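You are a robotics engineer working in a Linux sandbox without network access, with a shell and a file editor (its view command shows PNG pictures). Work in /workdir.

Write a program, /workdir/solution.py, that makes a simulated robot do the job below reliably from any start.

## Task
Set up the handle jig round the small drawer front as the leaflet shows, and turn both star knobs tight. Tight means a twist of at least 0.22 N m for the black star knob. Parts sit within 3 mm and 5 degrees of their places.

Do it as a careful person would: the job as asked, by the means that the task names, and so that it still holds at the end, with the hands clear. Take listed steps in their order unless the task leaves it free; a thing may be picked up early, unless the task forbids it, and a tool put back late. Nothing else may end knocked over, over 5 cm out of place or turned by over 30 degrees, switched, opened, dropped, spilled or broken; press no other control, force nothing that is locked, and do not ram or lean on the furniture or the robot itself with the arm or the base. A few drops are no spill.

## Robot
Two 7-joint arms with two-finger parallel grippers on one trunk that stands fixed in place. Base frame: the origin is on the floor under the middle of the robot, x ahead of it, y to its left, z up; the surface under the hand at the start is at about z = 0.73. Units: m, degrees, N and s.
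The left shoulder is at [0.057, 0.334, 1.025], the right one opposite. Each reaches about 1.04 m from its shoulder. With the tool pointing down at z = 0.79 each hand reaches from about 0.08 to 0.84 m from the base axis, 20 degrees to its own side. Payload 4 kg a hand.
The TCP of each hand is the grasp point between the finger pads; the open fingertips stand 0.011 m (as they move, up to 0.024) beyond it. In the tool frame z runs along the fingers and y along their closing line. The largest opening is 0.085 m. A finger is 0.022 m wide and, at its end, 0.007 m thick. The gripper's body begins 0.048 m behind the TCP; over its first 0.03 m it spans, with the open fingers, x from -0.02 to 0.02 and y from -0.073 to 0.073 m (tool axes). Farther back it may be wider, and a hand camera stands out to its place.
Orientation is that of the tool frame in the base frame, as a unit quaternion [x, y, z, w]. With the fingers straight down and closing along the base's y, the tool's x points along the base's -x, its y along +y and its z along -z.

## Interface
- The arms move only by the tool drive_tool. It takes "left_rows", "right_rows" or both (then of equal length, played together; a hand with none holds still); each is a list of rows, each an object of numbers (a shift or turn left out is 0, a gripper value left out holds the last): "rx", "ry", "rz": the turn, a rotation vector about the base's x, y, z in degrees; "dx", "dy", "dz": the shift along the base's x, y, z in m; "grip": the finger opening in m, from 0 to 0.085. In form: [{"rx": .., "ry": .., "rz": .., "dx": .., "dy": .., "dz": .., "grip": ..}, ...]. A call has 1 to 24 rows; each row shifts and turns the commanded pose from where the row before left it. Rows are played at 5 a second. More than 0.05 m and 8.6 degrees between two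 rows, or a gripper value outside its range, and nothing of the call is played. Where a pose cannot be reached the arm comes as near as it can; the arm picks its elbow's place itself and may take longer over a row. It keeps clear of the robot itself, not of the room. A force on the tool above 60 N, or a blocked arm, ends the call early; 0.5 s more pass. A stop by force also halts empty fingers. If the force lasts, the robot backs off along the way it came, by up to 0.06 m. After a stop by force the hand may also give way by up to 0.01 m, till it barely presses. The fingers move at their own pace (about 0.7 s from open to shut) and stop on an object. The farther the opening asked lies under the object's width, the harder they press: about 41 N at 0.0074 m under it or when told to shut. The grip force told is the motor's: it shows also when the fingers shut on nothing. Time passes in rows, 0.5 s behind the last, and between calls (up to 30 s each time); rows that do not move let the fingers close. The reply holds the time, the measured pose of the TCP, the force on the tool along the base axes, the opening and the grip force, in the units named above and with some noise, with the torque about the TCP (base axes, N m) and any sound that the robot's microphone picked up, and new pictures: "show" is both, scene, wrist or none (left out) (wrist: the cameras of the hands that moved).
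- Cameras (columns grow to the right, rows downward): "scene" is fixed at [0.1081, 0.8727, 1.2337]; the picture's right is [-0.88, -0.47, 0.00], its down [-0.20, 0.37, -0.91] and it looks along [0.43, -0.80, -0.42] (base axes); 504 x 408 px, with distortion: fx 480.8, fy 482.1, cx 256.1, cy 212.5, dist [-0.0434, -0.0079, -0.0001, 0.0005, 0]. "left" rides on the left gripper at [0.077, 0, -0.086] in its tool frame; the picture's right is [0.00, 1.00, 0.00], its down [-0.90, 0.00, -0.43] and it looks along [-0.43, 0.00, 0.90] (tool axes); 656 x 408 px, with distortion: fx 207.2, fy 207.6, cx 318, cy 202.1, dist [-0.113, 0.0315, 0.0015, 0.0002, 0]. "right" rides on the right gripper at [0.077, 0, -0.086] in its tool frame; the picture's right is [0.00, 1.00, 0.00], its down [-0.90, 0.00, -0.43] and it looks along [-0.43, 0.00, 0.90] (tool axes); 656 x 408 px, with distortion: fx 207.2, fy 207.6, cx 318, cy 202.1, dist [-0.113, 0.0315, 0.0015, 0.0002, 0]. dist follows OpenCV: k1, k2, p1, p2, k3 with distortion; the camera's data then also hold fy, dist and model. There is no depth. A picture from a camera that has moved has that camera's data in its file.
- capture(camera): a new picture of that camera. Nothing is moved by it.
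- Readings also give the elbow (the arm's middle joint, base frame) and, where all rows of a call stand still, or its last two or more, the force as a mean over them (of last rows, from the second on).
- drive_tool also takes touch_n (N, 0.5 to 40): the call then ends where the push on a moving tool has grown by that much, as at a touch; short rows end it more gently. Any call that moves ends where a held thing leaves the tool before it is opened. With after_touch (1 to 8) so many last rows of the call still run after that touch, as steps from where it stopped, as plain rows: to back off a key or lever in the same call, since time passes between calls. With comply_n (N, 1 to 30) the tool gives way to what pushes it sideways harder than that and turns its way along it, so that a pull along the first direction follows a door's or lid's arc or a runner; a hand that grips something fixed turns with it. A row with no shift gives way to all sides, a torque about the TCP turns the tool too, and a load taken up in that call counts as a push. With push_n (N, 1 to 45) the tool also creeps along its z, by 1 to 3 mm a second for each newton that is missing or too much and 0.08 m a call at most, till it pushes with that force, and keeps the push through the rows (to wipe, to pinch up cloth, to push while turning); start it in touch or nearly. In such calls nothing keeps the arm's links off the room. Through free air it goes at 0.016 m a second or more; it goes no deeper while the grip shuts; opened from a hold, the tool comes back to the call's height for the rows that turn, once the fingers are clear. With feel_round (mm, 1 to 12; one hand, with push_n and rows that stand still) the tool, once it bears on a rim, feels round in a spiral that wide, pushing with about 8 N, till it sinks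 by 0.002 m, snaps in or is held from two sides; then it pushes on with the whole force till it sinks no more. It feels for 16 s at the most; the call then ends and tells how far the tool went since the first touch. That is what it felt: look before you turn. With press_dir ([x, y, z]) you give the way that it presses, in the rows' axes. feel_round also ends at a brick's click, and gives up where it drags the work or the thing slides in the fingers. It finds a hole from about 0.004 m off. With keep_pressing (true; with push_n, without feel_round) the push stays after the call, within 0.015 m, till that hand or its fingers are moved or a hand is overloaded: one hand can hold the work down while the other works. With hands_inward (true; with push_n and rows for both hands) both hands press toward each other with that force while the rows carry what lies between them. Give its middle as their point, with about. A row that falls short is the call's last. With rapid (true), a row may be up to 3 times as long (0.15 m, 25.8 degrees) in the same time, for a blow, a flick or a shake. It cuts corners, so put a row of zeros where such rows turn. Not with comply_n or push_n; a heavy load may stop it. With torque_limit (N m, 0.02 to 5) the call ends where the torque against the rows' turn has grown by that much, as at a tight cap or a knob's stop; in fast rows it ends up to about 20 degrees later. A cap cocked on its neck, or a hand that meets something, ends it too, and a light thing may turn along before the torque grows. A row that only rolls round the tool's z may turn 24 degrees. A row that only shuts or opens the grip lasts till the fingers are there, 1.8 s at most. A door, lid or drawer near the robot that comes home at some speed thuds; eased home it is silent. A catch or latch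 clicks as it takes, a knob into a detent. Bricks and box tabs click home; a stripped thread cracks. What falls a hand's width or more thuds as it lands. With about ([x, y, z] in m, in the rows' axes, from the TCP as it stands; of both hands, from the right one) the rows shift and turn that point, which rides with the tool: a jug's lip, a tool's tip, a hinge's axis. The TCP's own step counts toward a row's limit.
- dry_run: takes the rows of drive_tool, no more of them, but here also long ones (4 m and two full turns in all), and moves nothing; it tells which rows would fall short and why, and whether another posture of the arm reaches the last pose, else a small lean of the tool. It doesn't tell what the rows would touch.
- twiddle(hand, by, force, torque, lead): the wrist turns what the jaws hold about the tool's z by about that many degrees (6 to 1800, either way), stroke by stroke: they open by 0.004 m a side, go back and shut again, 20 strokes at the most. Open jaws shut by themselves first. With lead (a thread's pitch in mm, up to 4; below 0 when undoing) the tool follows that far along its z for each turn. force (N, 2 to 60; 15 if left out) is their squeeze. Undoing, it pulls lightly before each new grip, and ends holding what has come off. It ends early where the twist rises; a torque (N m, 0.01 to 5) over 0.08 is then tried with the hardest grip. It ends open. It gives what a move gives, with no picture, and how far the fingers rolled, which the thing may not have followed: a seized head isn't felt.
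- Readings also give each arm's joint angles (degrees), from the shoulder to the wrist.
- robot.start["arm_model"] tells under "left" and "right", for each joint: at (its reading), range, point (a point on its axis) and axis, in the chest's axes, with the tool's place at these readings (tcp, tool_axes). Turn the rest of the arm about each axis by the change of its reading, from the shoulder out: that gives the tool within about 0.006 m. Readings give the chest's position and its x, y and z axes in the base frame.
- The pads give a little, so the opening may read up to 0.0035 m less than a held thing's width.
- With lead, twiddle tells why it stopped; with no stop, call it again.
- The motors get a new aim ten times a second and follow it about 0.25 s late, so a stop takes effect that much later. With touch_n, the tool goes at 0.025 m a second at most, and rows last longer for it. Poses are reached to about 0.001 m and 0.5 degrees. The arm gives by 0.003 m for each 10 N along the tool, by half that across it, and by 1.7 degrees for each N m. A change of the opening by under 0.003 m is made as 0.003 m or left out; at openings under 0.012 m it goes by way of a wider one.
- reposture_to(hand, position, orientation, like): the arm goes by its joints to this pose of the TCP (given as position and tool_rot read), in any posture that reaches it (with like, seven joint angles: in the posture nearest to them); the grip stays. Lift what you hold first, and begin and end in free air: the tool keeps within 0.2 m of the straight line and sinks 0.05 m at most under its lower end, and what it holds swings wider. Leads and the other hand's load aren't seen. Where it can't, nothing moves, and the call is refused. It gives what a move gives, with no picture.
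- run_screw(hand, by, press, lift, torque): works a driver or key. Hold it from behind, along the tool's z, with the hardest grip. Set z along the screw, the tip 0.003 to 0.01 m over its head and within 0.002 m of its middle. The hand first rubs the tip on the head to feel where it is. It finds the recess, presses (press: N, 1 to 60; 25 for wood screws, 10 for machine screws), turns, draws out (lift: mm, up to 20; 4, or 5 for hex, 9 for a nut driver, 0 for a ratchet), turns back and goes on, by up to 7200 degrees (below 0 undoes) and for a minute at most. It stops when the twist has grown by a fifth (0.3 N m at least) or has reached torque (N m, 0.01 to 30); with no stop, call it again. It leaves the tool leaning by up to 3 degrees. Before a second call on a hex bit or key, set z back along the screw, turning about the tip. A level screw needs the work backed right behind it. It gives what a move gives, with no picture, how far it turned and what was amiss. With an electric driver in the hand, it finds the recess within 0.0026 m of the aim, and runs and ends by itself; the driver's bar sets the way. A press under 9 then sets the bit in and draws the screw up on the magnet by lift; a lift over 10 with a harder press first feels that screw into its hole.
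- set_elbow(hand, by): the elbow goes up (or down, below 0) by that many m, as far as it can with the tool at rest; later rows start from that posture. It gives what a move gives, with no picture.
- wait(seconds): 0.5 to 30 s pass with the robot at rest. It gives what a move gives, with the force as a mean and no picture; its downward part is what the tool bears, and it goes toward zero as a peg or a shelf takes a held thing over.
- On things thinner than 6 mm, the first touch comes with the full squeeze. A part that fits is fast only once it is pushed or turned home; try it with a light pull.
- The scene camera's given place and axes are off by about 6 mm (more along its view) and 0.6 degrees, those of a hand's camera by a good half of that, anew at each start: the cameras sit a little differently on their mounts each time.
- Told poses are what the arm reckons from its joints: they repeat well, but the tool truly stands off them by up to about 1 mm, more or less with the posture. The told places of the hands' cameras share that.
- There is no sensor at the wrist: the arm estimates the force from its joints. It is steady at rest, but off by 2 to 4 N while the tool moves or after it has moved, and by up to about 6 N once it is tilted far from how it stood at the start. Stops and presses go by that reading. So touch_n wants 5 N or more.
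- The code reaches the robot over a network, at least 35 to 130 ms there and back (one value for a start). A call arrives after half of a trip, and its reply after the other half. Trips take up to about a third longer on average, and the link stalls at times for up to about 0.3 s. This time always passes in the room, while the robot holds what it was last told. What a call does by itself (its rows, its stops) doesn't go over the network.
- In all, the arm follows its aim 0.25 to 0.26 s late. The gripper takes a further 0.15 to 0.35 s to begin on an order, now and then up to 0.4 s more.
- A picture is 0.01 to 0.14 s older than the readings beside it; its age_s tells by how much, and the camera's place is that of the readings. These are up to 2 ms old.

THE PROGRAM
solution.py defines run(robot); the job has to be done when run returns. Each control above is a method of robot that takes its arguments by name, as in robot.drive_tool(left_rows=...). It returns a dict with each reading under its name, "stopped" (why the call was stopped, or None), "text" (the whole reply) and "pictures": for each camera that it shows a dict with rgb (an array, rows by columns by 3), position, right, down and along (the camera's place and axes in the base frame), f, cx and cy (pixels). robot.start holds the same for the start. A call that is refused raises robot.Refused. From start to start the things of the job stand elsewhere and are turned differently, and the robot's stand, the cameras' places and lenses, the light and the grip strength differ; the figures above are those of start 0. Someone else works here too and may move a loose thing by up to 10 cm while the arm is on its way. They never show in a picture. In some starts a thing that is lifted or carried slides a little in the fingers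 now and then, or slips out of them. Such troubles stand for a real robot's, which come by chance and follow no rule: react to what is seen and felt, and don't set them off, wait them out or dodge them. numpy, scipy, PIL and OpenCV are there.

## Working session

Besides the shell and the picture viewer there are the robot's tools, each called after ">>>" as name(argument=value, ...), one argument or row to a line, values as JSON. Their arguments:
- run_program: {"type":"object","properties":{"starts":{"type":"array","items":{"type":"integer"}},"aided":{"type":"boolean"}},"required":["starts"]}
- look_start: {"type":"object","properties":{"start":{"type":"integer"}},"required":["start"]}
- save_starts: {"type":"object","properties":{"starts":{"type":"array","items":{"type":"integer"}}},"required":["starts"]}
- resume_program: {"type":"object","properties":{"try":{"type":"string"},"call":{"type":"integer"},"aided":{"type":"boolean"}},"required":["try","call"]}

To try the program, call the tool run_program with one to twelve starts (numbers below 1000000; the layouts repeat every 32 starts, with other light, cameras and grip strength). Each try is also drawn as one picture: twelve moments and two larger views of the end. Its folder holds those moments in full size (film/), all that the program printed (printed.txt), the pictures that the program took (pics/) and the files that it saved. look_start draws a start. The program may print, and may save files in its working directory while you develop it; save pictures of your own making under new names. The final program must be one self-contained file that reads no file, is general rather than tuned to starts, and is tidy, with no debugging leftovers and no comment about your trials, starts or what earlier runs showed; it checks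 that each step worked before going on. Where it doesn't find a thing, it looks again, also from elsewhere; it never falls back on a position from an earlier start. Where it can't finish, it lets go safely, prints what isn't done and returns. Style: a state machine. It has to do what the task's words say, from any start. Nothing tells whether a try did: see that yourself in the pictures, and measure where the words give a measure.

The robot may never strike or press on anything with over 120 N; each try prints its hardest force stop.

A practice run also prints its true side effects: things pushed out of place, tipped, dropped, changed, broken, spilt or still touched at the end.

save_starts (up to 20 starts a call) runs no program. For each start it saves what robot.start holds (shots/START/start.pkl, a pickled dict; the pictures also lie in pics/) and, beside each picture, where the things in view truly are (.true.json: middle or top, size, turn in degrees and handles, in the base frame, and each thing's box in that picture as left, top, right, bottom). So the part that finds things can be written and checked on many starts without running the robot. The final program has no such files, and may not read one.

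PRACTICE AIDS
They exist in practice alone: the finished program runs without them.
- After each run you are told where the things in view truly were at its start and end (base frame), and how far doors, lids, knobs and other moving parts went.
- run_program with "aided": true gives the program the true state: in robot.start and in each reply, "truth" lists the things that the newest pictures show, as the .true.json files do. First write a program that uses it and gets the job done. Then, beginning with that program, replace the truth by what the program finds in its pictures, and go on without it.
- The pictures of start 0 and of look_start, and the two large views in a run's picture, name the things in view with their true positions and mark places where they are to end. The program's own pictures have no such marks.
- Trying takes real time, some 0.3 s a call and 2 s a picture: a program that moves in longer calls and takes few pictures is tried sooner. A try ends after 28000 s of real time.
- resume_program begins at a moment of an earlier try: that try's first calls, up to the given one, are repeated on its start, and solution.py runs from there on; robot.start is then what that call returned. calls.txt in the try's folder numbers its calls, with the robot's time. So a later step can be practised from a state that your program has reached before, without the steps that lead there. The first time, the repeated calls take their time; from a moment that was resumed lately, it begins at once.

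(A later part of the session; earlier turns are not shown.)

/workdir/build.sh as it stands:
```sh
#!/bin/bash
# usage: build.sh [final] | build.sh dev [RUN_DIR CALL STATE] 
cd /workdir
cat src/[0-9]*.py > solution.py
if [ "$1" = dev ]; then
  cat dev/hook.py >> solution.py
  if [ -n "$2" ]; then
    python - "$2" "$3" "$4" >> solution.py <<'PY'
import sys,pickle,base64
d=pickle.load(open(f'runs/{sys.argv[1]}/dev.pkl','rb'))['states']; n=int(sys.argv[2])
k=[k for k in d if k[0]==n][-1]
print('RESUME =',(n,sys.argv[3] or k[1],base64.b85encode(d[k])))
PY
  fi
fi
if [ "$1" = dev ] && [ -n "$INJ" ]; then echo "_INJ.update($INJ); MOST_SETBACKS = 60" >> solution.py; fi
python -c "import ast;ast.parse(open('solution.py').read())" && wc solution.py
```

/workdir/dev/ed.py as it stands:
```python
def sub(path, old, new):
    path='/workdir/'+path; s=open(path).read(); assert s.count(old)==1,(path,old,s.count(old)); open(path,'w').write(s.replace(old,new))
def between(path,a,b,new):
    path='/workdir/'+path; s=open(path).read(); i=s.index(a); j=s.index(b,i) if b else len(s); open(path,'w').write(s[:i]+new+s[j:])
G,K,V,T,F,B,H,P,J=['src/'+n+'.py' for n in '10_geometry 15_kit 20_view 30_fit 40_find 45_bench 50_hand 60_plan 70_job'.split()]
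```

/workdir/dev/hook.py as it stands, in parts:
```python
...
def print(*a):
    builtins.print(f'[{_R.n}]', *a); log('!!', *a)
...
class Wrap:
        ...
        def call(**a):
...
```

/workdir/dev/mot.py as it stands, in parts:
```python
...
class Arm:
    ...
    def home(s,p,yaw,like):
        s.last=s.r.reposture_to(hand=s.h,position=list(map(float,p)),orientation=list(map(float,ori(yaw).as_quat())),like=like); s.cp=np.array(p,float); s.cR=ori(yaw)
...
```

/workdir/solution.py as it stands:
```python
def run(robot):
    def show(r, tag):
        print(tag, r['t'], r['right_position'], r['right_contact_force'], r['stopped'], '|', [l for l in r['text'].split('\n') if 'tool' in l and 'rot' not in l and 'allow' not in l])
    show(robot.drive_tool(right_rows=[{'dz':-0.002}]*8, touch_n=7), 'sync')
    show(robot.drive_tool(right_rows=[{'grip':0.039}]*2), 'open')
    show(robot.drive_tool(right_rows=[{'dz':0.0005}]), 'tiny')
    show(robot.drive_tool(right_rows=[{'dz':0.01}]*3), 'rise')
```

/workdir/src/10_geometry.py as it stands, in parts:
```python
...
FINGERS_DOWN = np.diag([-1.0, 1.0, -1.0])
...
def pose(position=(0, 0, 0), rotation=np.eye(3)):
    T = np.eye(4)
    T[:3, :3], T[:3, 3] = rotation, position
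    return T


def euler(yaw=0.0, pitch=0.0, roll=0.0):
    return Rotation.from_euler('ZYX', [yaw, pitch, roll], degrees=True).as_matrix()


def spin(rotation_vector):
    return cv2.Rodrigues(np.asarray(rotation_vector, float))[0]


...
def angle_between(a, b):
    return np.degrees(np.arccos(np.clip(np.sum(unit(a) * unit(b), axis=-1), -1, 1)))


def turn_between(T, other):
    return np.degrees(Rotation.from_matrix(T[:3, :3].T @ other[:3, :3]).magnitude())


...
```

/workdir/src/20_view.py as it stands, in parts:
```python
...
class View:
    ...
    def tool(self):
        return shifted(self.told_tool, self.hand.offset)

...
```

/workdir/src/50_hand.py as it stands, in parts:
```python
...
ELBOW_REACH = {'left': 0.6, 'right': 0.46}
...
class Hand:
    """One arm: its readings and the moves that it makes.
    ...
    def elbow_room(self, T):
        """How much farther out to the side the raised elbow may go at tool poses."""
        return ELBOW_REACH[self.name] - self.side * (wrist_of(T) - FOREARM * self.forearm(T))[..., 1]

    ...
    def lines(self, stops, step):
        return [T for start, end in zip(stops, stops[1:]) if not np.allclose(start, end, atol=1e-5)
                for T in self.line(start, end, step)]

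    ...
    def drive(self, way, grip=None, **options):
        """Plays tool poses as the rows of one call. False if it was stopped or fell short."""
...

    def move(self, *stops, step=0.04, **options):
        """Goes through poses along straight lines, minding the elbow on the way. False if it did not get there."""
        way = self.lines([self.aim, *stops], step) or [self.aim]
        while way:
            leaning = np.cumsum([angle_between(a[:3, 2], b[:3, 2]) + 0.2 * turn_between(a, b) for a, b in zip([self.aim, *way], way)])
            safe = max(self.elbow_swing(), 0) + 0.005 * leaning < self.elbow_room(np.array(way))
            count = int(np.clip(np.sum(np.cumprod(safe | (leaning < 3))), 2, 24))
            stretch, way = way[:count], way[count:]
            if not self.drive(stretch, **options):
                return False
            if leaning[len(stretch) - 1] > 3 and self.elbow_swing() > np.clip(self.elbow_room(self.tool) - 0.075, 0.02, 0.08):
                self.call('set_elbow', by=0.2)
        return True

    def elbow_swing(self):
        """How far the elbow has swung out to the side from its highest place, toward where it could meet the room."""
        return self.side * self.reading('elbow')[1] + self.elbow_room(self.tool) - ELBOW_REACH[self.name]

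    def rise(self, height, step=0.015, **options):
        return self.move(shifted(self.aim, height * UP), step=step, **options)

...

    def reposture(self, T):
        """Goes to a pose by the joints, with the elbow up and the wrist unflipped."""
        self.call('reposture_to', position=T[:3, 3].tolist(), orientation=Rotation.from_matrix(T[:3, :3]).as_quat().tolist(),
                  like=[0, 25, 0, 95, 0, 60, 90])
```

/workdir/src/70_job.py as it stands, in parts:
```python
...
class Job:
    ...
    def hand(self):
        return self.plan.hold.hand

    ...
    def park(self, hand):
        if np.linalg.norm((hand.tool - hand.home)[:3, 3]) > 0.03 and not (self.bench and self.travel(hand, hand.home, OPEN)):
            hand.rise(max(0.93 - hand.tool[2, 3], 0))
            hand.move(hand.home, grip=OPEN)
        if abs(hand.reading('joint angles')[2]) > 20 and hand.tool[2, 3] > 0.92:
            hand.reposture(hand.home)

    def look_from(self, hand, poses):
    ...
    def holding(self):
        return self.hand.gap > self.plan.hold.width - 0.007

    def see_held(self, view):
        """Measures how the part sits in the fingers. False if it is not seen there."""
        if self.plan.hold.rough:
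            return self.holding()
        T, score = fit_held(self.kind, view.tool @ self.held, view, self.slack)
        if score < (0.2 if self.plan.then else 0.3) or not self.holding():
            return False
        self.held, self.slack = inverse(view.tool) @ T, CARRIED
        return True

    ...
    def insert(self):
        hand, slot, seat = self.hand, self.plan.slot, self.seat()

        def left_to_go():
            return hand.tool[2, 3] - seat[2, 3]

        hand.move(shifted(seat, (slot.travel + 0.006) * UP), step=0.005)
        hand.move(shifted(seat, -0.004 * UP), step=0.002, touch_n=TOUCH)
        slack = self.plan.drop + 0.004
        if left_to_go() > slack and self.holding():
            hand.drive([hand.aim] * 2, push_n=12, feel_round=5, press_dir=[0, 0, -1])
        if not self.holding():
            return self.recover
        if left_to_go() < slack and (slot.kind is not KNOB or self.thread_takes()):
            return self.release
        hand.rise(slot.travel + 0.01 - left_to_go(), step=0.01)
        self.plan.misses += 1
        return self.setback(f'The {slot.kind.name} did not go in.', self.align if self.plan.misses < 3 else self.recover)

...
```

```bash
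cd /workdir && sed -n 392,422p runs/029_start67/log.txt | cut -c1-420; grep -n "set_elbow" runs/029_start*/log.txt | wc -l;  python - <<'EOF'
import re,glob
import numpy as np
exec(open('/workdir/src/10_geometry.py').read()); exec(open('/workdir/src/50_hand.py').read())
class R: start={'left_position':[0,0,1],'left_tool_rot':[0,1,0,0],'right_position':[0,0,1],'right_tool_rot':[0,1,0,0]}
H={'l':Hand(R,'left'),'r':Hand(R,'right')}
for f in sorted(glob.glob('/workdir/runs/029_start*/log.txt')):
    out=[]
    for l in open(f):
        m=re.match(r'  (\d+) t\d+ ([lr]) \S+ (?:\{.*?\})? \[(.*?)\] \[(.*?)\] F\[.*?\] g\S+ E\[(.*?)\]',l)
        if not m: continue
        h=H[m[2]]; p=np.array(m[3].split(),float)/1e3; a=np.array(m[4].split(),float); e=np.array(m[5].split(),float)/1e3
        T=pose(p,spin(np.radians([a[0],a[1],0]))@euler(a[2])@FINGERS_DOWN)
        sw=h.side*e[1]+h.elbow_room(T)-ELBOW_REACH[h.name]
        out.append((int(m[1]),sw))
    out=np.array(out); print(f[-20:],len(out),'min',out[out[:,1].argmin()].round(3),'n<-0.05',(out[:,1]<-0.05).sum(),'n<-0.08',(out[:,1]<-0.08).sum(),'max',out[:,1].max().round(3))
EOF
```

```text
  270 t501 l wait {'seconds': 1.5} [441.4 148.6 949.9] [ -29.8  -11.3 -121.3] F[ 1.7 -0.6  0.8] g20.0 E[ 271    8 1194]  
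   > plan_route 5 z950
  271 t502 l 8  [440.7 147.5 948.8] [ -29.8  -11.3 -121.3] F[1.5 0.5 0.8] g20.0 E[ 270    7 1194]  left hand out of reach, approached as far as the arm can: row 1 (row 1: joint 6, 7 at its end (1 is at the shoulder); short by 0.023 m and 5.0 degrees)
   > plan_route 5 z949
  272 t503 l 8  [438.7 146.5 946.5] [ -30.1  -11.1 -121.3] F[ 1.6  0.8 -0.8] g20.0 E[ 270    6 1194]  left hand out of reach, approached as far as the arm can: row 1 (row 1: joint 6, 7 at its end (1 is at the shoulder); short by 0.024 m and 5.0 degrees)
   > plan_route 5 z946
  273 t503 l 8  [437.4 146.4 944.2] [ -30.5  -11.1 -120.7] F[0.7 0.9 0.3] g20.0 E[ 271    7 1192]  left hand out of reach, approached as far as the arm can: row 1 (row 1: joint 6, 7 at its end (1 is at the shoulder); short by 0.02 m and 5.0 degrees)
   > plan_route 5 z944
  274 t504 l 7  [435.3 146.5 941.5] [ -30.6  -11.1 -120. ] F[1.  0.5 0.2] g20.0 E[ 272    8 1193]  left hand out of reach, approached as far as the arm can: row 1 (row 1: joint 6, 7 at its end (1 is at the shoulder); short by 0.021 m and 6.0 degrees)
   > plan_route 5 z942
  275 t505 l 11  [435.3 146.5 941.3] [ -30.6  -11.1 -120. ] F[0.7 0.6 0.6] g20.0 E[ 272    8 1193]  left hand out of reach, approached as far as the arm can: row 1 (row 1: joint 6, 7 at its end (1 is at the shoulder); short by 0.021 m and 6.0 degrees)
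  276 t510 l 24 {'touch_n': 7.0} [435.6 146.5 844.8] [ -30.6  -11.1 -120. ] F[-0.5  0.9  0.5] g20.0 E[ 278   29 1223]  
  277 t516 l 24 {'touch_n': 7.0} [435.7 146.3 760. ] [ -30.8  -11.2 -120. ] F[1.4 0.1 1.5] g20.0 E[ 319   23 1149] stopped in row 24 (left hand): the force on the tool changed by as much as was asked; the commanded pose now lies on the row's line, as far along as the tool got 
  278 t517 l 2  [436.  146.2 760.8] [ -30.6  -10.9 -119.9] F[ 2.2 -0.2  2.2] g32.0 E[ 319   22 1149]  
  279 t518 l 4  [435.4 146.9 805. ] [ -30.6  -10.9 -119.9] F[ 1.5 -0.5 -1. ] g31.5 E[ 299   27 1192]  
!! The brass dog was not held as it should be.
== survey @279 632s
   > plan_route 5 z805
  280 t523 l 22  [389.2 320.  980.5] [ -5.9  -2.2 117.8] F[ 1.6 -0.6 -0.7] g31.5 E[ 193  106 1356]  
  281 t525 l 5  [ 379.5  359.8 1019.9] [-0.2 -0.3 89.8] F[ 1.2 -1.  -0.2] g31.5 E[ 158  143 1389]  
  282 t527 l 2  [ 379.3  359.9 1020. ] [-0.2 -0.3 89.8] F[ 1.4 -1.1 -0.1] g85.1 E[ 158  143 1389]  
  REFUSED reposture_to it found no way there; nothing moved
!! A move was refused: it found no way there; nothing moved
     base 0.82 [589.1  59.4 742. ] [-0.1 -0.1  0.1]
     rack 0.80 [630.7 325.2 741.9] [89.8  0.  -0.1]
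     fence stand 0.72 [ 601.8 -210.4  738.5] [-0.1  0.   0. ]
     guide bar 0.69 [719.5  74.7 745.8] [12.6 -0.  -0. ]
     drawer front 0.80 [ 384.2 -115.5  739. ] [103.9   0.   -0. ]
     fence 0.79 [ 728.7 -336.4  745.5] [69.  0.  0.]
     star knob 0.85 [ 758.3 -166.9  740.5] [48.8  0.   0. ]
     star knob 0.84 [ 734.7 -232.   740.5] [43.6  0.   0. ]
77
/029_start64/log.txt 522 min [ 3.31e+02 -1.15e-01] n<-0.05 74 n<-0.08 27 max 0.14
/029_start65/log.txt 528 min [ 5.04e+02 -1.00e-01] n<-0.05 33 n<-0.08 5 max 0.141
/029_start66/log.txt 445 min [ 4.2e+02 -9.8e-02] n<-0.05 27 n<-0.08 4 max 0.144
/029_start67/log.txt 898 min [272.     -0.315] n<-0.05 78 n<-0.08 41 max 0.144
/029_start68/log.txt 449 min [ 4.24e+02 -1.15e-01] n<-0.05 69 n<-0.08 10 max 0.13
/029_start69/log.txt 491 min [ 4.66e+02 -9.30e-02] n<-0.05 47 n<-0.08 4 max 0.156
/029_start70/log.txt 567 min [ 5.42e+02 -1.26e-01] n<-0.05 86 n<-0.08 13 max 0.118
/029_start71/log.txt 538 min [ 5.13e+02 -1.27e-01] n<-0.05 35 n<-0.08 6 max 0.121
/029_start72/log.txt 394 min [ 3.75e+02 -9.10e-02] n<-0.05 34 n<-0.08 5 max 0.101
/029_start73/log.txt 423 min [ 3.97e+02 -1.31e-01] n<-0.05 23 n<-0.08 9 max 0.116
/029_start74/log.txt 430 min [ 3.84e+02 -1.31e-01] n<-0.05 22 n<-0.08 8 max 0.14
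/029_start75/log.txt 427 min [ 4.02e+02 -9.80e-02] n<-0.05 22 n<-0.08 4 max 0.142
```

```bash
cd /workdir && python - <<'EOF'
exec(open('dev/ed.py').read())
between(H,"    def move(self, *stops","    def elbow_swing",'''    def move(self, *stops, step=0.04, **options):
        """Goes through poses along straight lines, minding the elbow on the way. False if it did not get there."""
        way, arrived = self.lines([self.aim, *stops], step) or [self.aim], True
        while way and arrived:
            leaning = np.cumsum([angle_between(a[:3, 2], b[:3, 2]) + 0.2 * turn_between(a, b)
                                 for a, b in zip([self.aim, *way], way)])
            safe = max(self.elbow_swing(), 0) + 0.005 * leaning < np.minimum(self.elbow_room(np.array(way)), 0.2)
            count = int(np.clip(np.sum(np.cumprod(safe | (leaning < 3))), 2, 24))
            stretch, way = way[:count], way[count:]
            arrived = self.drive(stretch, **options)
            swung = not -0.1 < self.elbow_swing() < np.clip(self.elbow_room(self.tool) - 0.075, 0.02, 0.08)
            if swung and leaning[len(stretch) - 1] > 3 and not self.reply['stopped']:
                self.raise_elbow()
        return arrived

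    def raise_elbow(self):
        self.call('set_elbow', by=0.2)

''')
between(H,"    def reposture(self, T):",None,'''    def reposture(self):
        """Goes home by the joints, with the elbow up and the wrist unflipped; failing that, raises the elbow."""
        try:
            self.call('reposture_to', position=self.home[:3, 3].tolist(), like=[0, 25, 0, 95, 0, 60, 90],
                      orientation=Rotation.from_matrix(self.home[:3, :3]).as_quat().tolist())
        except self.robot.Refused:
            self.raise_elbow()
''')
sub(J,"hand.tool[2, 3] > 0.92:\n            hand.reposture(hand.home)","hand.tool[2, 3] > 0.92:\n            hand.reposture()")
sub(J,"            hand.reposture(hand.home)\n        return self.survey","            hand.reposture()\n        return self.survey")
sub(J,'''feel_round=5, press_dir=[0, 0, -1])
''','''feel_round=5, press_dir=[0, 0, -1])
            if not hand.reply['stopped']:
                # The arm is left straining against the part until a touch stops it.
                hand.rise(-0.016, step=0.002, touch_n=TOUCH)
''')
sub(J,"if score < (0.2 if self.plan.then else 0.3) or not self.holding():","if score < 0.2 or not self.holding():")
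EOF
grep -n "def fit_held" -A28 src/40_find.py; grep -h "fit_held" runs/029_*/log.txt runs/02[3-8]_*/log.txt | awk '{for(i=1;i<=NF;i++) if($i=="moved"){s=$(i-1); n=""; for(j=3;j<i-1;j++) n=n" "$j; if (s<0.36) print s, n, $(i+1),$(i+2),$(i+3),$(i+4),$(i+5),$(i+6),$(i+7)}}' | sort -n | head -70
```

```text
224:def fit_held(kind, T, view, slack):
225-    """The pose of a part between the fingers, and how well it shows. slack: mm across the pads and along the fingers."""
226-    loose = kind is KNOB
227-    T = fit(kind, T, [view], [slack[0], 2 if loose else 0.7, slack[1], 0.3, 0.3, 8 if loose else 1], axes=view.tool[:3, :3])
228-    return T, likeness(kind, T, [view], ())
229-
230-
231-def explained(view, bodies):
232-    """255 where a picture shows the table, deep shadow or one of these bodies."""
233-    known = np.zeros(view.rgb.shape[:2], np.uint8)
234-    for body in bodies:
235-        for prism in body.kind.prisms:
236-            corners = apply(inverse(view.camera) @ body.T, prism.corners)
237-            if corners[:, 2].min() > 0.01:
238-                fill_hull(known, view.pixels(corners), 255)
239-    return np.maximum(np.maximum(grown(known, 3), view.material['table']), view.material['shadow'])
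240-
241-
242-def ground_map(views, bodies):
243-    """How high the things other than these bodies may stand on the table: the lowest level seen to be empty."""
244-    empty = [explained(view, bodies) for view in views]
245-    height = np.full(MAP_SHAPE, TALL, np.float32)
246-    for z in TABLE_Z + np.array([100, 80, 66, 54, 44, 36, 28, 20, 12]) * MM:
247-        height[lay_out(views, empty, z) > 0.1] = z
248-    height[lay_out(views, empty, TABLE_Z + 0.004) > 0.35] = TABLE_Z
249-    height = cv2.morphologyEx(height, cv2.MORPH_OPEN, np.ones((3, 3)))
250-    unseen = cv2.morphologyEx((height == TALL).astype(np.uint8), cv2.MORPH_CLOSE, np.ones((13, 13)))
251-    # Only what is broad, as a wall or the leaflet, is taken to be tall.
252-    height[unseen > 0] = TABLE_Z + 0.12
0.30  spacer block [ 0.2 0.1 -0.3] [ 0. -0.
0.32  fence [-0.2 1.3 -2.7] [ 0. 0. -0.1]
0.33  brass dog [-0.3 -0.1 -0.4] [-0. -0. 0.] at
0.33  drawer front [ 0.2 2.5 -3. ] [ 0.3
0.34  brass dog [ 0. -0.2 0.1] [-0. -0.1 0.
0.35  black bush [-0.1 0.1 0. ] [-0. 0.1 0.1]
0.35  silver bush [-0. -0.5 0.1] [-0. 0. -0.] at
```

```bash
cd /workdir && INJ="p=0.3, kinds=['washer','star knob','silver bush','black bush','spacer block','brass dog']" ./build.sh dev
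```

```text
  1979  12752 103994 solution.py
```

>>> run_program(
  starts=[76,77,78,79,80,81,82,83,84,85,86,87],
  aided=true,
)

```text
start 76: the program ran to its end; ended at 2671 s after 1284 calls; force stops 0; side effects: none; picture: runs/045_start76/film.png
truly, at the start (base frame, m): brass dog middle [0.495, 0.327, 0.747], turned 54.0 degrees; brass dog middle [0.47, 0.039, 0.747], turned -84.0 degrees; brass dog middle [0.442, 0.194, 0.747], turned 80.0 degrees; brass dog middle [0.73, 0.334, 0.747], turned -13.0 degrees; silver drill bush middle [0.507, 0.107, 0.741], turned 79.0 degrees; silver drill bush middle [0.453, -0.037, 0.741], turned 24.0 degrees; black drill bush middle [0.697, 0.157, 0.741], turned -106.0 degrees; small drawer front middle [0.357, -0.191, 0.739], turned -52.0 degrees; dowelled fence middle [0.802, -0.386, 0.746], turned 84.0 degrees; red guide bar middle [0.725, -0.04, 0.746], turned -90.0 degrees; spacer block middle [0.483, -0.227, 0.739], turned 132.0 degrees; thick washer middle [0.735, 0.255, 0.766], turned -90.0 degrees; spacer block middle [0.645, -0.383, 0.739], turned 139.0 degrees; thick washer middle [0.735, 0.195, 0.766], turned -90.0 degrees; black star knob middle [0.7, -0.276, 0.74], turned 68.0 degrees; black star knob middle [0.721, -0.354, 0.74], turned 115.0 degrees
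truly, at the end (base frame, m): brass dog middle [0.629, 0.015, 0.753], turned -103.0 degrees; brass dog middle [0.629, -0.095, 0.753], turned -20.0 degrees; silver drill bush middle [0.59, 0.023, 0.785], turned 81.0 degrees; silver drill bush middle [0.59, -0.105, 0.785], turned 29.0 degrees; black drill bush middle [0.59, -0.041, 0.785], turned 100.0 degrees; small drawer front middle [0.59, -0.039, 0.763], turned -90.0 degrees; dowelled fence middle [0.551, -0.04, 0.756], turned 90.0 degrees; red guide bar middle [0.59, -0.041, 0.779], turned -90.0 degrees; spacer block middle [0.591, 0.086, 0.763], turned 90.0 degrees; spacer block middle [0.59, -0.166, 0.763], turned 90.0 degrees; thick washer middle [0.59, -0.166, 0.786], turned -69.0 degrees; black star knob middle [0.59, -0.165, 0.799], turned 81.0 degrees; black star knob middle [0.59, 0.085, 0.799], turned 154.0 degrees; brass knob middle [0.51, 0.385, 0.753], turned 90.0 degrees; dark drawer middle [0.53, 0.453, 0.774], turned -90.0 degrees; brass knob middle [0.56, 0.385, 0.753], turned 90.0 degrees
[152] The brass dog was not held as it should be.
[285] The brass dog has been moved to where there is more room.
[354] The drawer front was not held as it should be.
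[485] The spacer block was not held as it should be.
[674] The silver bush was not held as it should be.
[809] The black bush was not held as it should be.
[977] The washer was not held as it should be.
[1111] The star knob was not held as it should be.
[1284] The jig is set up and both knobs are tight.
1284 calls, 430 pics, 1677s

start 77: the program ran to its end; ended at 2048 s after 986 calls; force stops 0; side effects: none; picture: runs/045_start77/film.png
truly, at the start (base frame, m): brass dog middle [0.376, 0.327, 0.747], turned 87.0 degrees; brass dog middle [0.475, 0.252, 0.747], turned -131.0 degrees; brass dog middle [0.609, 0.393, 0.747], turned -139.0 degrees; brass dog middle [0.46, 0.005, 0.747], turned 146.0 degrees; silver drill bush middle [0.748, 0.447, 0.741], turned -76.0 degrees; silver drill bush middle [0.556, 0.444, 0.741], turned 155.0 degrees; black drill bush middle [0.463, 0.146, 0.741], turned 112.0 degrees; small drawer front middle [0.424, -0.215, 0.739], turned 158.0 degrees; dowelled fence middle [0.603, -0.21, 0.749], turned -90.0 degrees; red guide bar middle [0.725, 0.06, 0.746], turned -90.0 degrees; spacer block middle [0.448, 0.089, 0.739], turned -165.0 degrees; thick washer middle [0.735, 0.355, 0.766], turned -90.0 degrees; spacer block middle [0.66, -0.168, 0.739], turned 163.0 degrees; thick washer middle [0.735, 0.295, 0.766], turned -90.0 degrees; black star knob middle [0.724, -0.176, 0.74], turned 85.0 degrees; black star knob middle [0.786, -0.229, 0.74], turned 122.0 degrees
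truly, at the end (base frame, m): brass dog middle [0.629, 0.115, 0.753], turned -139.0 degrees; brass dog middle [0.629, 0.005, 0.753], turned 156.0 degrees; silver drill bush middle [0.591, 0.124, 0.785], turned -121.0 degrees; silver drill bush middle [0.59, -0.004, 0.785], turned 127.0 degrees; black drill bush middle [0.591, 0.059, 0.785], turned 108.0 degrees; small drawer front middle [0.59, 0.06, 0.763], turned 90.0 degrees; dowelled fence middle [0.551, 0.06, 0.756], turned -90.0 degrees; red guide bar middle [0.59, 0.06, 0.779], turned -90.0 degrees; spacer block middle [0.59, -0.066, 0.763], turned 180.0 degrees; thick washer middle [0.589, -0.065, 0.786], turned -139.0 degrees; spacer block middle [0.589, 0.185, 0.763], turned -91.0 degrees; thick washer middle [0.59, 0.185, 0.786], turned -86.0 degrees; black star knob middle [0.59, -0.065, 0.799], turned 80.0 degrees; black star knob middle [0.59, 0.185, 0.799], turned 154.0 degrees; brass knob middle [0.51, 0.485, 0.753], turned 90.0 degrees; dark drawer middle [0.53, 0.553, 0.774], turned -90.0 degrees
[147] The brass dog was not held as it should be.
[406] The silver bush was not held as it should be.
[557] The washer was not held as it should be.
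[705] The star knob was not held as it should be.
[836] The star knob was not held as it should be.
[986] The jig is set up and both knobs are tight.
986 calls, 340 pics, 1464s

start 78: the program ran to its end; ended at 1590 s after 657 calls; force stops 0; side effects: none; picture: runs/045_start78/film.png
truly, at the start (base frame, m): brass dog middle [0.609, 0.419, 0.747], turned -48.0 degrees; brass dog middle [0.745, 0.418, 0.747], turned 174.0 degrees; brass dog middle [0.386, 0.278, 0.747], turned -100.0 degrees; brass dog middle [0.415, 0.194, 0.747], turned -65.0 degrees; silver drill bush middle [0.542, 0.054, 0.741], turned 104.0 degrees; silver drill bush middle [0.847, 0.403, 0.741], turned -139.0 degrees; black drill bush middle [0.515, 0.432, 0.741], turned 102.0 degrees; small drawer front middle [0.584, -0.203, 0.739], turned -89.0 degrees; dowelled fence middle [0.76, -0.34, 0.746], turned 150.0 degrees; red guide bar middle [0.771, 0.084, 0.746], turned 84.0 degrees; spacer block middle [0.482, -0.162, 0.739], turned 21.0 degrees; thick washer middle [0.785, 0.355, 0.766], turned -90.0 degrees; spacer block middle [0.404, -0.149, 0.739], turned 142.0 degrees; thick washer middle [0.785, 0.295, 0.766], turned -90.0 degrees; black star knob middle [0.8, -0.176, 0.74], turned 97.0 degrees; black star knob middle [0.727, -0.217, 0.74], turned 114.0 degrees
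truly, at the end (base frame, m): brass dog middle [0.679, 0.115, 0.753], turned 155.0 degrees; brass dog middle [0.679, 0.005, 0.753], turned -65.0 degrees; silver drill bush middle [0.64, -0.004, 0.785], turned 109.0 degrees; silver drill bush middle [0.639, 0.124, 0.785], turned -172.0 degrees; black drill bush middle [0.639, 0.06, 0.785], turned 58.0 degrees; small drawer front middle [0.64, 0.06, 0.763], turned -90.0 degrees; dowelled fence middle [0.601, 0.06, 0.756], turned 90.0 degrees; red guide bar middle [0.639, 0.06, 0.779], turned 90.0 degrees; thick washer middle [0.641, -0.065, 0.786], turned -115.0 degrees; spacer block middle [0.64, 0.186, 0.763], turned 90.0 degrees; black star knob middle [0.64, 0.185, 0.799], turned 155.0 degrees; black star knob middle [0.64, -0.065, 0.799], turned 10.0 degrees; brass knob middle [0.56, 0.485, 0.753], turned 90.0 degrees; dark drawer middle [0.58, 0.553, 0.774], turned -90.0 degrees; brass knob middle [0.61, 0.485, 0.753], turned 90.0 degrees; brass knob middle [0.66, 0.485, 0.753], turned 90.0 degrees
[147] The brass dog was not held as it should be.
[347] The spacer block was not held as it should be.
[657] The jig is set up and both knobs are tight.
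657 calls, 211 pics, 1245s

start 79: the program ran to its end; ended at 2413 s after 1158 calls; force stops 0; side effects: none; picture: runs/045_start79/film.png
truly, at the start (base frame, m): brass dog middle [0.481, 0.112, 0.747], turned 48.0 degrees; brass dog middle [0.45, -0.043, 0.747], turned 2.0 degrees; brass dog middle [0.464, 0.277, 0.747], turned -16.0 degrees; brass dog middle [0.633, 0.314, 0.747], turned 92.0 degrees; silver drill bush middle [0.505, 0.013, 0.741], turned 69.0 degrees; silver drill bush middle [0.458, 0.233, 0.741], turned 146.0 degrees; black drill bush middle [0.8, 0.228, 0.741], turned -5.0 degrees; small drawer front middle [0.438, -0.316, 0.739], turned 30.0 degrees; dowelled fence middle [0.603, -0.31, 0.749], turned -90.0 degrees; red guide bar middle [0.725, -0.04, 0.746], turned -90.0 degrees; spacer block middle [0.443, -0.168, 0.739], turned 93.0 degrees; thick washer middle [0.735, 0.255, 0.766], turned -90.0 degrees; spacer block middle [0.719, -0.287, 0.739], turned -155.0 degrees; thick washer middle [0.735, 0.195, 0.766], turned -90.0 degrees; black star knob middle [0.707, -0.221, 0.74], turned 91.0 degrees; black star knob middle [0.707, -0.36, 0.74], turned 90.0 degrees
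truly, at the end (base frame, m): brass dog middle [0.629, 0.015, 0.753], turned 31.0 degrees; brass dog middle [0.629, -0.095, 0.753], turned -10.0 degrees; silver drill bush middle [0.589, -0.104, 0.785], turned 68.0 degrees; silver drill bush middle [0.59, 0.024, 0.785], turned 150.0 degrees; black drill bush middle [0.589, -0.04, 0.785], turned -34.0 degrees; small drawer front middle [0.59, -0.04, 0.763], turned 91.0 degrees; dowelled fence middle [0.551, -0.04, 0.756], turned -90.0 degrees; red guide bar middle [0.589, -0.04, 0.779], turned -90.0 degrees; spacer block middle [0.591, -0.166, 0.763], turned 90.0 degrees; thick washer middle [0.591, -0.165, 0.786], turned -177.0 degrees; spacer block middle [0.59, 0.086, 0.763], turned 0.0 degrees; black star knob middle [0.59, -0.165, 0.799], turned 81.0 degrees; black star knob middle [0.59, 0.085, 0.799], turned 155.0 degrees; brass knob middle [0.51, 0.385, 0.753], turned 90.0 degrees; dark drawer middle [0.53, 0.453, 0.774], turned -90.0 degrees; pale drawer middle [0.53, 0.545, 0.774], turned -90.0 degrees
[170] The brass dog was not held as it should be.
[372] The spacer block was not held as it should be.
[525] The silver bush was not held as it should be.
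[675] The silver bush was not held as it should be.
[827] The washer was not held as it should be.
[946] The washer has been moved to where there is more room.
[982] The star knob was not held as it should be.
[1158] The jig is set up and both knobs are tight.
1158 calls, 389 pics, 1562s

start 80: the program ran to its end; ended at 1805 s after 813 calls; force stops 0; side effects: none; picture: runs/045_start80/film.png
truly, at the start (base frame, m): brass dog middle [0.898, 0.333, 0.747], turned 174.0 degrees; brass dog middle [0.487, 0.291, 0.747], turned -67.0 degrees; brass dog middle [0.586, 0.423, 0.747], turned -122.0 degrees; brass dog middle [0.812, 0.407, 0.747], turned -82.0 degrees; silver drill bush middle [0.494, 0.246, 0.741], turned -112.0 degrees; silver drill bush middle [0.455, 0.208, 0.741], turned -17.0 degrees; black drill bush middle [0.76, 0.413, 0.741], turned 43.0 degrees; small drawer front middle [0.524, -0.193, 0.739], turned -91.0 degrees; dowelled fence middle [0.41, -0.083, 0.746], turned -119.0 degrees; red guide bar middle [0.712, 0.094, 0.746], turned 95.0 degrees; spacer block middle [0.497, 0.015, 0.739], turned -87.0 degrees; thick washer middle [0.735, 0.355, 0.766], turned -90.0 degrees; spacer block middle [0.71, -0.323, 0.739], turned 34.0 degrees; thick washer middle [0.735, 0.295, 0.766], turned -90.0 degrees; black star knob middle [0.669, -0.135, 0.74], turned 56.0 degrees; black star knob middle [0.761, -0.244, 0.74], turned 109.0 degrees
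truly, at the end (base frame, m): brass dog middle [0.628, 0.006, 0.753], turned -97.0 degrees; brass dog middle [0.629, 0.115, 0.753], turned -96.0 degrees; silver drill bush middle [0.589, -0.005, 0.785], turned -150.0 degrees; silver drill bush middle [0.59, 0.123, 0.785], turned -14.0 degrees; black drill bush middle [0.59, 0.06, 0.785], turned 3.0 degrees; small drawer front middle [0.591, 0.061, 0.763], turned -90.0 degrees; dowelled fence middle [0.551, 0.06, 0.756], turned -90.0 degrees; red guide bar middle [0.59, 0.059, 0.779], turned 90.0 degrees; spacer block middle [0.589, 0.186, 0.763], turned 0.0 degrees; spacer block middle [0.59, -0.065, 0.763], turned -91.0 degrees; thick washer middle [0.589, -0.065, 0.786], turned -128.0 degrees; black star knob middle [0.59, -0.065, 0.799], turned 11.0 degrees; black star knob middle [0.59, 0.185, 0.799], turned 79.0 degrees; brass knob middle [0.51, 0.485, 0.753], turned 90.0 degrees; dark drawer middle [0.53, 0.553, 0.774], turned -90.0 degrees; brass knob middle [0.56, 0.485, 0.753], turned 90.0 degrees
[222] The spacer block was not held as it should be.
[427] The silver bush was not held as it should be.
[632] The star knob was not held as it should be.
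[813] The jig is set up and both knobs are tight.
813 calls, 257 pics, 1393s

start 81: the program ran to its end; ended at 2007 s after 1111 calls; force stops 0; side effects: none; picture: runs/045_start81/film.png
truly, at the start (base frame, m): brass dog middle [0.344, 0.079, 0.747], turned 97.0 degrees; brass dog middle [0.393, 0.102, 0.747], turned 134.0 degrees; brass dog middle [0.464, 0.415, 0.747], turned -58.0 degrees; brass dog middle [0.414, 0.408, 0.747], turned 16.0 degrees; silver drill bush middle [0.487, 0.348, 0.741], turned -126.0 degrees; silver drill bush middle [0.525, 0.257, 0.741], turned 29.0 degrees; black drill bush middle [0.738, 0.421, 0.741], turned 170.0 degrees; small drawer front middle [0.532, -0.212, 0.739], turned -88.0 degrees; dowelled fence middle [0.749, -0.344, 0.746], turned -41.0 degrees; red guide bar middle [0.725, 0.06, 0.746], turned -90.0 degrees; spacer block middle [0.442, -0.009, 0.739], turned -142.0 degrees; thick washer middle [0.735, 0.355, 0.766], turned -90.0 degrees; spacer block middle [0.691, -0.22, 0.739], turned 3.0 degrees; thick washer middle [0.735, 0.295, 0.766], turned -90.0 degrees; black star knob middle [0.707, -0.153, 0.74], turned 76.0 degrees; black star knob middle [0.786, -0.226, 0.74], turned 88.0 degrees
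truly, at the end (base frame, m): brass dog middle [0.629, 0.005, 0.753], turned 108.0 degrees; brass dog middle [0.629, 0.115, 0.753], turned -94.0 degrees; silver drill bush middle [0.59, 0.125, 0.785], turned -141.0 degrees; silver drill bush middle [0.59, -0.003, 0.785], turned 31.0 degrees; black drill bush middle [0.59, 0.06, 0.785], turned 134.0 degrees; small drawer front middle [0.59, 0.06, 0.763], turned -90.0 degrees; dowelled fence middle [0.551, 0.06, 0.756], turned -90.0 degrees; red guide bar middle [0.59, 0.06, 0.779], turned -90.0 degrees; spacer block middle [0.591, -0.066, 0.763], turned -90.0 degrees; thick washer middle [0.589, -0.064, 0.787], turned -128.0 degrees; spacer block middle [0.589, 0.185, 0.763], turned 0.0 degrees; thick washer middle [0.59, 0.185, 0.787], turned -101.0 degrees; black star knob middle [0.59, -0.065, 0.806], turned 6.0 degrees; black star knob middle [0.414, -0.05, 0.749], turned 95.0 degrees; brass knob middle [0.51, 0.485, 0.753], turned 90.0 degrees; dark drawer middle [0.53, 0.553, 0.774], turned -90.0 degrees
[244] The spacer block was not held as it should be.
[434] The silver bush was not held as it should be.
[547] The silver bush was not held as it should be.
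[664] The silver bush has been moved to where there is more room.
[694] The silver bush was not held as it should be.
[886] The star knob was not held as it should be.
[1004] The star knob has been moved to where there is more room.
[1008] Things round the star knob are not where they were.
[1111] No star knob is to be seen.
1111 calls, 382 pics, 1514s

start 82: the program ran to its end; ended at 1838 s after 808 calls; force stops 0; side effects: none; picture: runs/045_start82/film.png
truly, at the start (base frame, m): brass dog middle [0.485, 0.108, 0.747], turned 69.0 degrees; brass dog middle [0.507, 0.017, 0.747], turned 106.0 degrees; brass dog middle [0.681, 0.373, 0.747], turned 111.0 degrees; brass dog middle [0.727, 0.381, 0.747], turned 17.0 degrees; silver drill bush middle [0.702, 0.186, 0.741], turned -163.0 degrees; silver drill bush middle [0.537, 0.103, 0.741], turned -23.0 degrees; black drill bush middle [0.874, 0.277, 0.741], turned -143.0 degrees; small drawer front middle [0.484, -0.283, 0.739], turned -8.0 degrees; dowelled fence middle [0.563, -0.414, 0.746], turned -38.0 degrees; red guide bar middle [0.775, 0.01, 0.746], turned -90.0 degrees; spacer block middle [0.713, -0.218, 0.739], turned -56.0 degrees; thick washer middle [0.785, 0.305, 0.766], turned -90.0 degrees; spacer block middle [0.503, -0.173, 0.739], turned 81.0 degrees; thick washer middle [0.785, 0.245, 0.766], turned -90.0 degrees; black star knob middle [0.776, -0.172, 0.74], turned -178.0 degrees; black star knob middle [0.77, -0.355, 0.74], turned 114.0 degrees
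truly, at the end (base frame, m): brass dog middle [0.679, 0.065, 0.753], turned 66.0 degrees; brass dog middle [0.678, -0.045, 0.753], turned 94.0 degrees; brass dog middle [0.64, -0.085, 0.753], turned 103.0 degrees; silver drill bush middle [0.641, 0.075, 0.785], turned -169.0 degrees; silver drill bush middle [0.641, -0.053, 0.785], turned -23.0 degrees; black drill bush middle [0.64, 0.011, 0.785], turned 54.0 degrees; small drawer front middle [0.64, 0.01, 0.763], turned 90.0 degrees; dowelled fence middle [0.601, 0.01, 0.756], turned -90.0 degrees; red guide bar middle [0.641, 0.011, 0.779], turned -90.0 degrees; spacer block middle [0.641, 0.135, 0.763], turned 0.0 degrees; thick washer middle [0.64, -0.115, 0.786], turned -129.0 degrees; spacer block middle [0.641, -0.114, 0.763], turned 91.0 degrees; black star knob middle [0.64, 0.135, 0.799], turned -58.0 degrees; black star knob middle [0.64, -0.115, 0.799], turned 81.0 degrees; brass knob middle [0.56, 0.435, 0.753], turned 90.0 degrees; dark drawer middle [0.58, 0.503, 0.774], turned -90.0 degrees
[115] The brass dog was not held as it should be.
[415] The silver bush was not held as it should be.
[551] The black bush was not held as it should be.
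[808] The jig is set up and both knobs are tight.
808 calls, 260 pics, 1405s

start 83: the program ran to its end; ended at 1967 s after 902 calls; force stops 0; side effects: none; picture: runs/045_start83/film.png
truly, at the start (base frame, m): brass dog middle [0.408, 0.201, 0.747], turned -97.0 degrees; brass dog middle [0.465, 0.029, 0.747], turned 169.0 degrees; brass dog middle [0.807, 0.294, 0.747], turned -42.0 degrees; brass dog middle [0.445, -0.045, 0.747], turned 169.0 degrees; silver drill bush middle [0.504, 0.22, 0.741], turned 1.0 degrees; silver drill bush middle [0.501, 0.186, 0.741], turned 162.0 degrees; black drill bush middle [0.817, 0.35, 0.741], turned 151.0 degrees; small drawer front middle [0.462, -0.223, 0.739], turned 48.0 degrees; dowelled fence middle [0.603, -0.21, 0.749], turned -90.0 degrees; red guide bar middle [0.731, 0.093, 0.746], turned -89.0 degrees; spacer block middle [0.869, -0.28, 0.739], turned -106.0 degrees; thick washer middle [0.735, 0.355, 0.766], turned -90.0 degrees; spacer block middle [0.651, -0.147, 0.739], turned 90.0 degrees; thick washer middle [0.735, 0.295, 0.766], turned -90.0 degrees; black star knob middle [0.75, -0.172, 0.74], turned -38.0 degrees; black star knob middle [0.76, -0.288, 0.74], turned 114.0 degrees
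truly, at the end (base frame, m): brass dog middle [0.629, 0.115, 0.753], turned 180.0 degrees; brass dog middle [0.629, 0.006, 0.753], turned -76.0 degrees; silver drill bush middle [0.589, -0.005, 0.785], turned -154.0 degrees; silver drill bush middle [0.589, 0.123, 0.785], turned 163.0 degrees; black drill bush middle [0.59, 0.06, 0.785], turned 120.0 degrees; small drawer front middle [0.59, 0.06, 0.763], turned 90.0 degrees; dowelled fence middle [0.551, 0.061, 0.756], turned -90.0 degrees; red guide bar middle [0.589, 0.059, 0.779], turned -90.0 degrees; spacer block middle [0.591, 0.186, 0.763], turned -90.0 degrees; thick washer middle [0.59, -0.065, 0.786], turned 56.0 degrees; spacer block middle [0.589, -0.066, 0.763], turned -178.0 degrees; black star knob middle [0.59, 0.185, 0.799], turned 78.0 degrees; black star knob middle [0.59, -0.065, 0.799], turned 61.0 degrees; dark drawer middle [0.53, 0.553, 0.774], turned -90.0 degrees; brass knob middle [0.56, 0.485, 0.753], turned 90.0 degrees; brass knob middle [0.61, 0.485, 0.753], turned 90.0 degrees
[103] Things round the brass dog are not where they were.
[345] The spacer block was not held as it should be.
[495] The black bush was not held as it should be.
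[707] The washer was not held as it should be.
[902] The jig is set up and both knobs are tight.
902 calls, 298 pics, 1528s

start 84: the program ran to its end; ended at 2620 s after 1303 calls; force stops 0; side effects: none; picture: runs/045_start84/film.png
truly, at the start (base frame, m): brass dog middle [0.906, 0.306, 0.747], turned 179.0 degrees; brass dog middle [0.397, 0.157, 0.747], turned 134.0 degrees; brass dog middle [0.639, 0.146, 0.74], turned 28.0 degrees; brass dog middle [0.482, 0.161, 0.747], turned 98.0 degrees; silver drill bush middle [0.679, 0.353, 0.74], turned -160.0 degrees; silver drill bush middle [0.571, 0.304, 0.741], turned -122.0 degrees; black drill bush middle [0.572, 0.146, 0.741], turned 60.0 degrees; small drawer front middle [0.454, -0.309, 0.739], turned 43.0 degrees; dowelled fence middle [0.665, -0.432, 0.746], turned 175.0 degrees; red guide bar middle [0.447, -0.066, 0.736], turned -96.0 degrees; spacer block middle [0.737, -0.182, 0.739], turned -64.0 degrees; thick washer middle [0.735, 0.255, 0.766], turned -90.0 degrees; spacer block middle [0.837, -0.325, 0.739], turned -26.0 degrees; thick washer middle [0.735, 0.195, 0.766], turned -90.0 degrees; black star knob middle [0.724, -0.27, 0.74], turned 67.0 degrees; black star knob middle [0.684, -0.34, 0.74], turned 78.0 degrees
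truly, at the end (base frame, m): brass dog middle [0.629, -0.095, 0.753], turned 141.0 degrees; brass dog middle [0.629, 0.015, 0.753], turned 132.0 degrees; silver drill bush middle [0.591, -0.104, 0.785], turned -139.0 degrees; silver drill bush middle [0.59, 0.023, 0.785], turned -173.0 degrees; black drill bush middle [0.591, -0.04, 0.785], turned 50.0 degrees; small drawer front middle [0.59, -0.04, 0.763], turned 90.0 degrees; dowelled fence middle [0.551, -0.039, 0.756], turned -90.0 degrees; red guide bar middle [0.59, -0.04, 0.779], turned -90.0 degrees; spacer block middle [0.59, -0.164, 0.763], turned 90.0 degrees; spacer block middle [0.589, 0.086, 0.763], turned 0.0 degrees; black star knob middle [0.59, -0.165, 0.799], turned 79.0 degrees; black star knob middle [0.59, 0.085, 0.799], turned 21.0 degrees; brass knob middle [0.51, 0.385, 0.753], turned 90.0 degrees; dark drawer middle [0.53, 0.453, 0.774], turned -90.0 degrees; brass knob middle [0.56, 0.385, 0.753], turned 90.0 degrees; pale drawer middle [0.53, 0.545, 0.774], turned -90.0 degrees
[239] The spacer block was not held as it should be.
[378] The spacer block has been moved to where there is more room.
[468] The silver bush was not held as it should be.
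[600] The silver bush was not held as it should be.
[754] The washer was not held as it should be.
[887] The washer was not held as it should be.
[995] The fingers did not close on the washer.
[1153] The star knob was not held as it should be.
[1303] The jig is set up and both knobs are tight.
1303 calls, 433 pics, 1710s

start 85: the program ran to its end; ended at 1846 s after 811 calls; force stops 0; side effects: none; picture: runs/045_start85/film.png
truly, at the start (base frame, m): brass dog middle [0.46, 0.276, 0.747], turned -4.0 degrees; brass dog middle [0.822, 0.202, 0.747], turned 20.0 degrees; brass dog middle [0.428, 0.017, 0.747], turned -44.0 degrees; brass dog middle [0.792, 0.276, 0.747], turned 70.0 degrees; silver drill bush middle [0.68, 0.128, 0.741], turned 90.0 degrees; silver drill bush middle [0.49, -0.031, 0.741], turned 63.0 degrees; black drill bush middle [0.469, 0.224, 0.741], turned -176.0 degrees; small drawer front middle [0.388, -0.332, 0.739], turned -175.0 degrees; dowelled fence middle [0.378, -0.097, 0.746], turned 51.0 degrees; red guide bar middle [0.725, -0.04, 0.746], turned -90.0 degrees; spacer block middle [0.841, -0.399, 0.739], turned -34.0 degrees; thick washer middle [0.735, 0.255, 0.766], turned -90.0 degrees; spacer block middle [0.485, -0.257, 0.739], turned -47.0 degrees; thick washer middle [0.735, 0.195, 0.766], turned -90.0 degrees; black star knob middle [0.681, -0.298, 0.74], turned 114.0 degrees; black star knob middle [0.672, -0.371, 0.74], turned 70.0 degrees
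truly, at the end (base frame, m): brass dog middle [0.629, 0.015, 0.753], turned -22.0 degrees; brass dog middle [0.628, -0.094, 0.753], turned 36.0 degrees; silver drill bush middle [0.591, 0.023, 0.785], turned 89.0 degrees; silver drill bush middle [0.591, -0.105, 0.785], turned 60.0 degrees; black drill bush middle [0.59, -0.04, 0.785], turned 174.0 degrees; small drawer front middle [0.589, -0.04, 0.763], turned -90.0 degrees; dowelled fence middle [0.551, -0.04, 0.756], turned 90.0 degrees; red guide bar middle [0.59, -0.041, 0.779], turned -90.0 degrees; spacer block middle [0.59, 0.085, 0.763], turned -90.0 degrees; spacer block middle [0.59, -0.164, 0.763], turned 0.0 degrees; thick washer middle [0.59, 0.085, 0.786], turned -109.0 degrees; black star knob middle [0.59, -0.165, 0.799], turned 80.0 degrees; black star knob middle [0.59, 0.085, 0.799], turned 82.0 degrees; brass knob middle [0.51, 0.385, 0.753], turned 90.0 degrees; dark drawer middle [0.53, 0.453, 0.774], turned -90.0 degrees; brass knob middle [0.56, 0.385, 0.753], turned 90.0 degrees
[119] The brass dog was not held as it should be.
[380] The spacer block was not held as it should be.
[549] The silver bush was not held as it should be.
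[811] The jig is set up and both knobs are tight.
811 calls, 256 pics, 1292s

start 86: the program ran to its end; ended at 1563 s after 664 calls; force stops 0; side effects: none; picture: runs/045_start86/film.png
truly, at the start (base frame, m): brass dog middle [0.515, 0.363, 0.747], turned -66.0 degrees; brass dog middle [0.697, 0.379, 0.747], turned -28.0 degrees; brass dog middle [0.895, 0.337, 0.747], turned 145.0 degrees; brass dog middle [0.443, 0.355, 0.747], turned 46.0 degrees; silver drill bush middle [0.794, 0.257, 0.741], turned 38.0 degrees; silver drill bush middle [0.452, 0.041, 0.741], turned 9.0 degrees; black drill bush middle [0.439, 0.228, 0.741], turned -101.0 degrees; small drawer front middle [0.521, -0.284, 0.739], turned -89.0 degrees; dowelled fence middle [0.603, -0.26, 0.749], turned -90.0 degrees; red guide bar middle [0.725, 0.01, 0.746], turned -90.0 degrees; spacer block middle [0.461, -0.022, 0.739], turned -154.0 degrees; thick washer middle [0.735, 0.305, 0.766], turned -90.0 degrees; spacer block middle [0.345, -0.247, 0.739], turned -52.0 degrees; thick washer middle [0.735, 0.245, 0.766], turned -90.0 degrees; black star knob middle [0.665, -0.273, 0.74], turned 60.0 degrees; black star knob middle [0.826, -0.283, 0.74], turned 66.0 degrees
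truly, at the end (base frame, m): brass dog middle [0.629, 0.065, 0.753], turned -103.0 degrees; brass dog middle [0.629, -0.044, 0.753], turned 56.0 degrees; silver drill bush middle [0.591, -0.053, 0.785], turned 10.0 degrees; silver drill bush middle [0.59, 0.075, 0.785], turned 13.0 degrees; black drill bush middle [0.59, 0.011, 0.785], turned -112.0 degrees; small drawer front middle [0.589, 0.011, 0.763], turned -90.0 degrees; dowelled fence middle [0.551, 0.01, 0.756], turned -90.0 degrees; red guide bar middle [0.59, 0.011, 0.779], turned -90.0 degrees; spacer block middle [0.59, -0.114, 0.763], turned -180.0 degrees; thick washer middle [0.59, -0.115, 0.786], turned -134.0 degrees; black star knob middle [0.59, -0.115, 0.799], turned 85.0 degrees; black star knob middle [0.59, 0.135, 0.799], turned 80.0 degrees; brass knob middle [0.51, 0.435, 0.753], turned 90.0 degrees; dark drawer middle [0.53, 0.503, 0.774], turned -90.0 degrees; brass knob middle [0.56, 0.435, 0.753], turned 90.0 degrees; brass knob middle [0.61, 0.435, 0.753], turned 90.0 degrees
[124] Things round the brass dog are not where they were.
[256] The brass dog was not held as it should be.
[392] The brass dog did not go in.
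[664] The jig is set up and both knobs are tight.
664 calls, 216 pics, 1219s

start 87: the program ran to its end; ended at 1572 s after 687 calls; force stops 0; side effects: none; picture: runs/045_start87/film.png
truly, at the start (base frame, m): brass dog middle [0.478, 0.081, 0.747], turned 58.0 degrees; brass dog middle [0.66, 0.21, 0.747], turned 146.0 degrees; brass dog middle [0.709, 0.387, 0.747], turned 11.0 degrees; brass dog middle [0.607, 0.345, 0.747], turned -68.0 degrees; silver drill bush middle [0.597, 0.202, 0.741], turned -106.0 degrees; silver drill bush middle [0.492, 0.187, 0.741], turned -100.0 degrees; black drill bush middle [0.49, 0.373, 0.741], turned 50.0 degrees; small drawer front middle [0.43, -0.281, 0.739], turned 30.0 degrees; dowelled fence middle [0.603, -0.26, 0.749], turned -90.0 degrees; red guide bar middle [0.725, 0.01, 0.746], turned -90.0 degrees; spacer block middle [0.795, -0.261, 0.739], turned 127.0 degrees; thick washer middle [0.735, 0.305, 0.766], turned -90.0 degrees; spacer block middle [0.644, -0.401, 0.739], turned -172.0 degrees; thick washer middle [0.735, 0.245, 0.766], turned -90.0 degrees; black star knob middle [0.688, -0.217, 0.74], turned 101.0 degrees; black star knob middle [0.782, -0.19, 0.74], turned 115.0 degrees
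truly, at the end (base frame, m): brass dog middle [0.628, 0.065, 0.753], turned 70.0 degrees; brass dog middle [0.629, -0.044, 0.753], turned -102.0 degrees; silver drill bush middle [0.59, -0.054, 0.785], turned -119.0 degrees; silver drill bush middle [0.591, 0.074, 0.785], turned -96.0 degrees; black drill bush middle [0.59, 0.01, 0.785], turned 20.0 degrees; small drawer front middle [0.59, 0.01, 0.763], turned 90.0 degrees; dowelled fence middle [0.551, 0.01, 0.756], turned -90.0 degrees; red guide bar middle [0.59, 0.01, 0.779], turned -90.0 degrees; thick washer middle [0.59, -0.114, 0.786], turned -116.0 degrees; spacer block middle [0.589, -0.114, 0.763], turned -91.0 degrees; black star knob middle [0.59, -0.115, 0.799], turned 82.0 degrees; black star knob middle [0.59, 0.135, 0.799], turned 73.0 degrees; brass knob middle [0.51, 0.435, 0.753], turned 90.0 degrees; dark drawer middle [0.53, 0.503, 0.774], turned -90.0 degrees; brass knob middle [0.56, 0.435, 0.753], turned 90.0 degrees; brass knob middle [0.61, 0.435, 0.753], turned 90.0 degrees
[280] The silver bush was not held as it should be.
[505] The star knob was not held as it should be.
[687] The jig is set up and both knobs are tight.
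687 calls, 215 pics, 1263s
```

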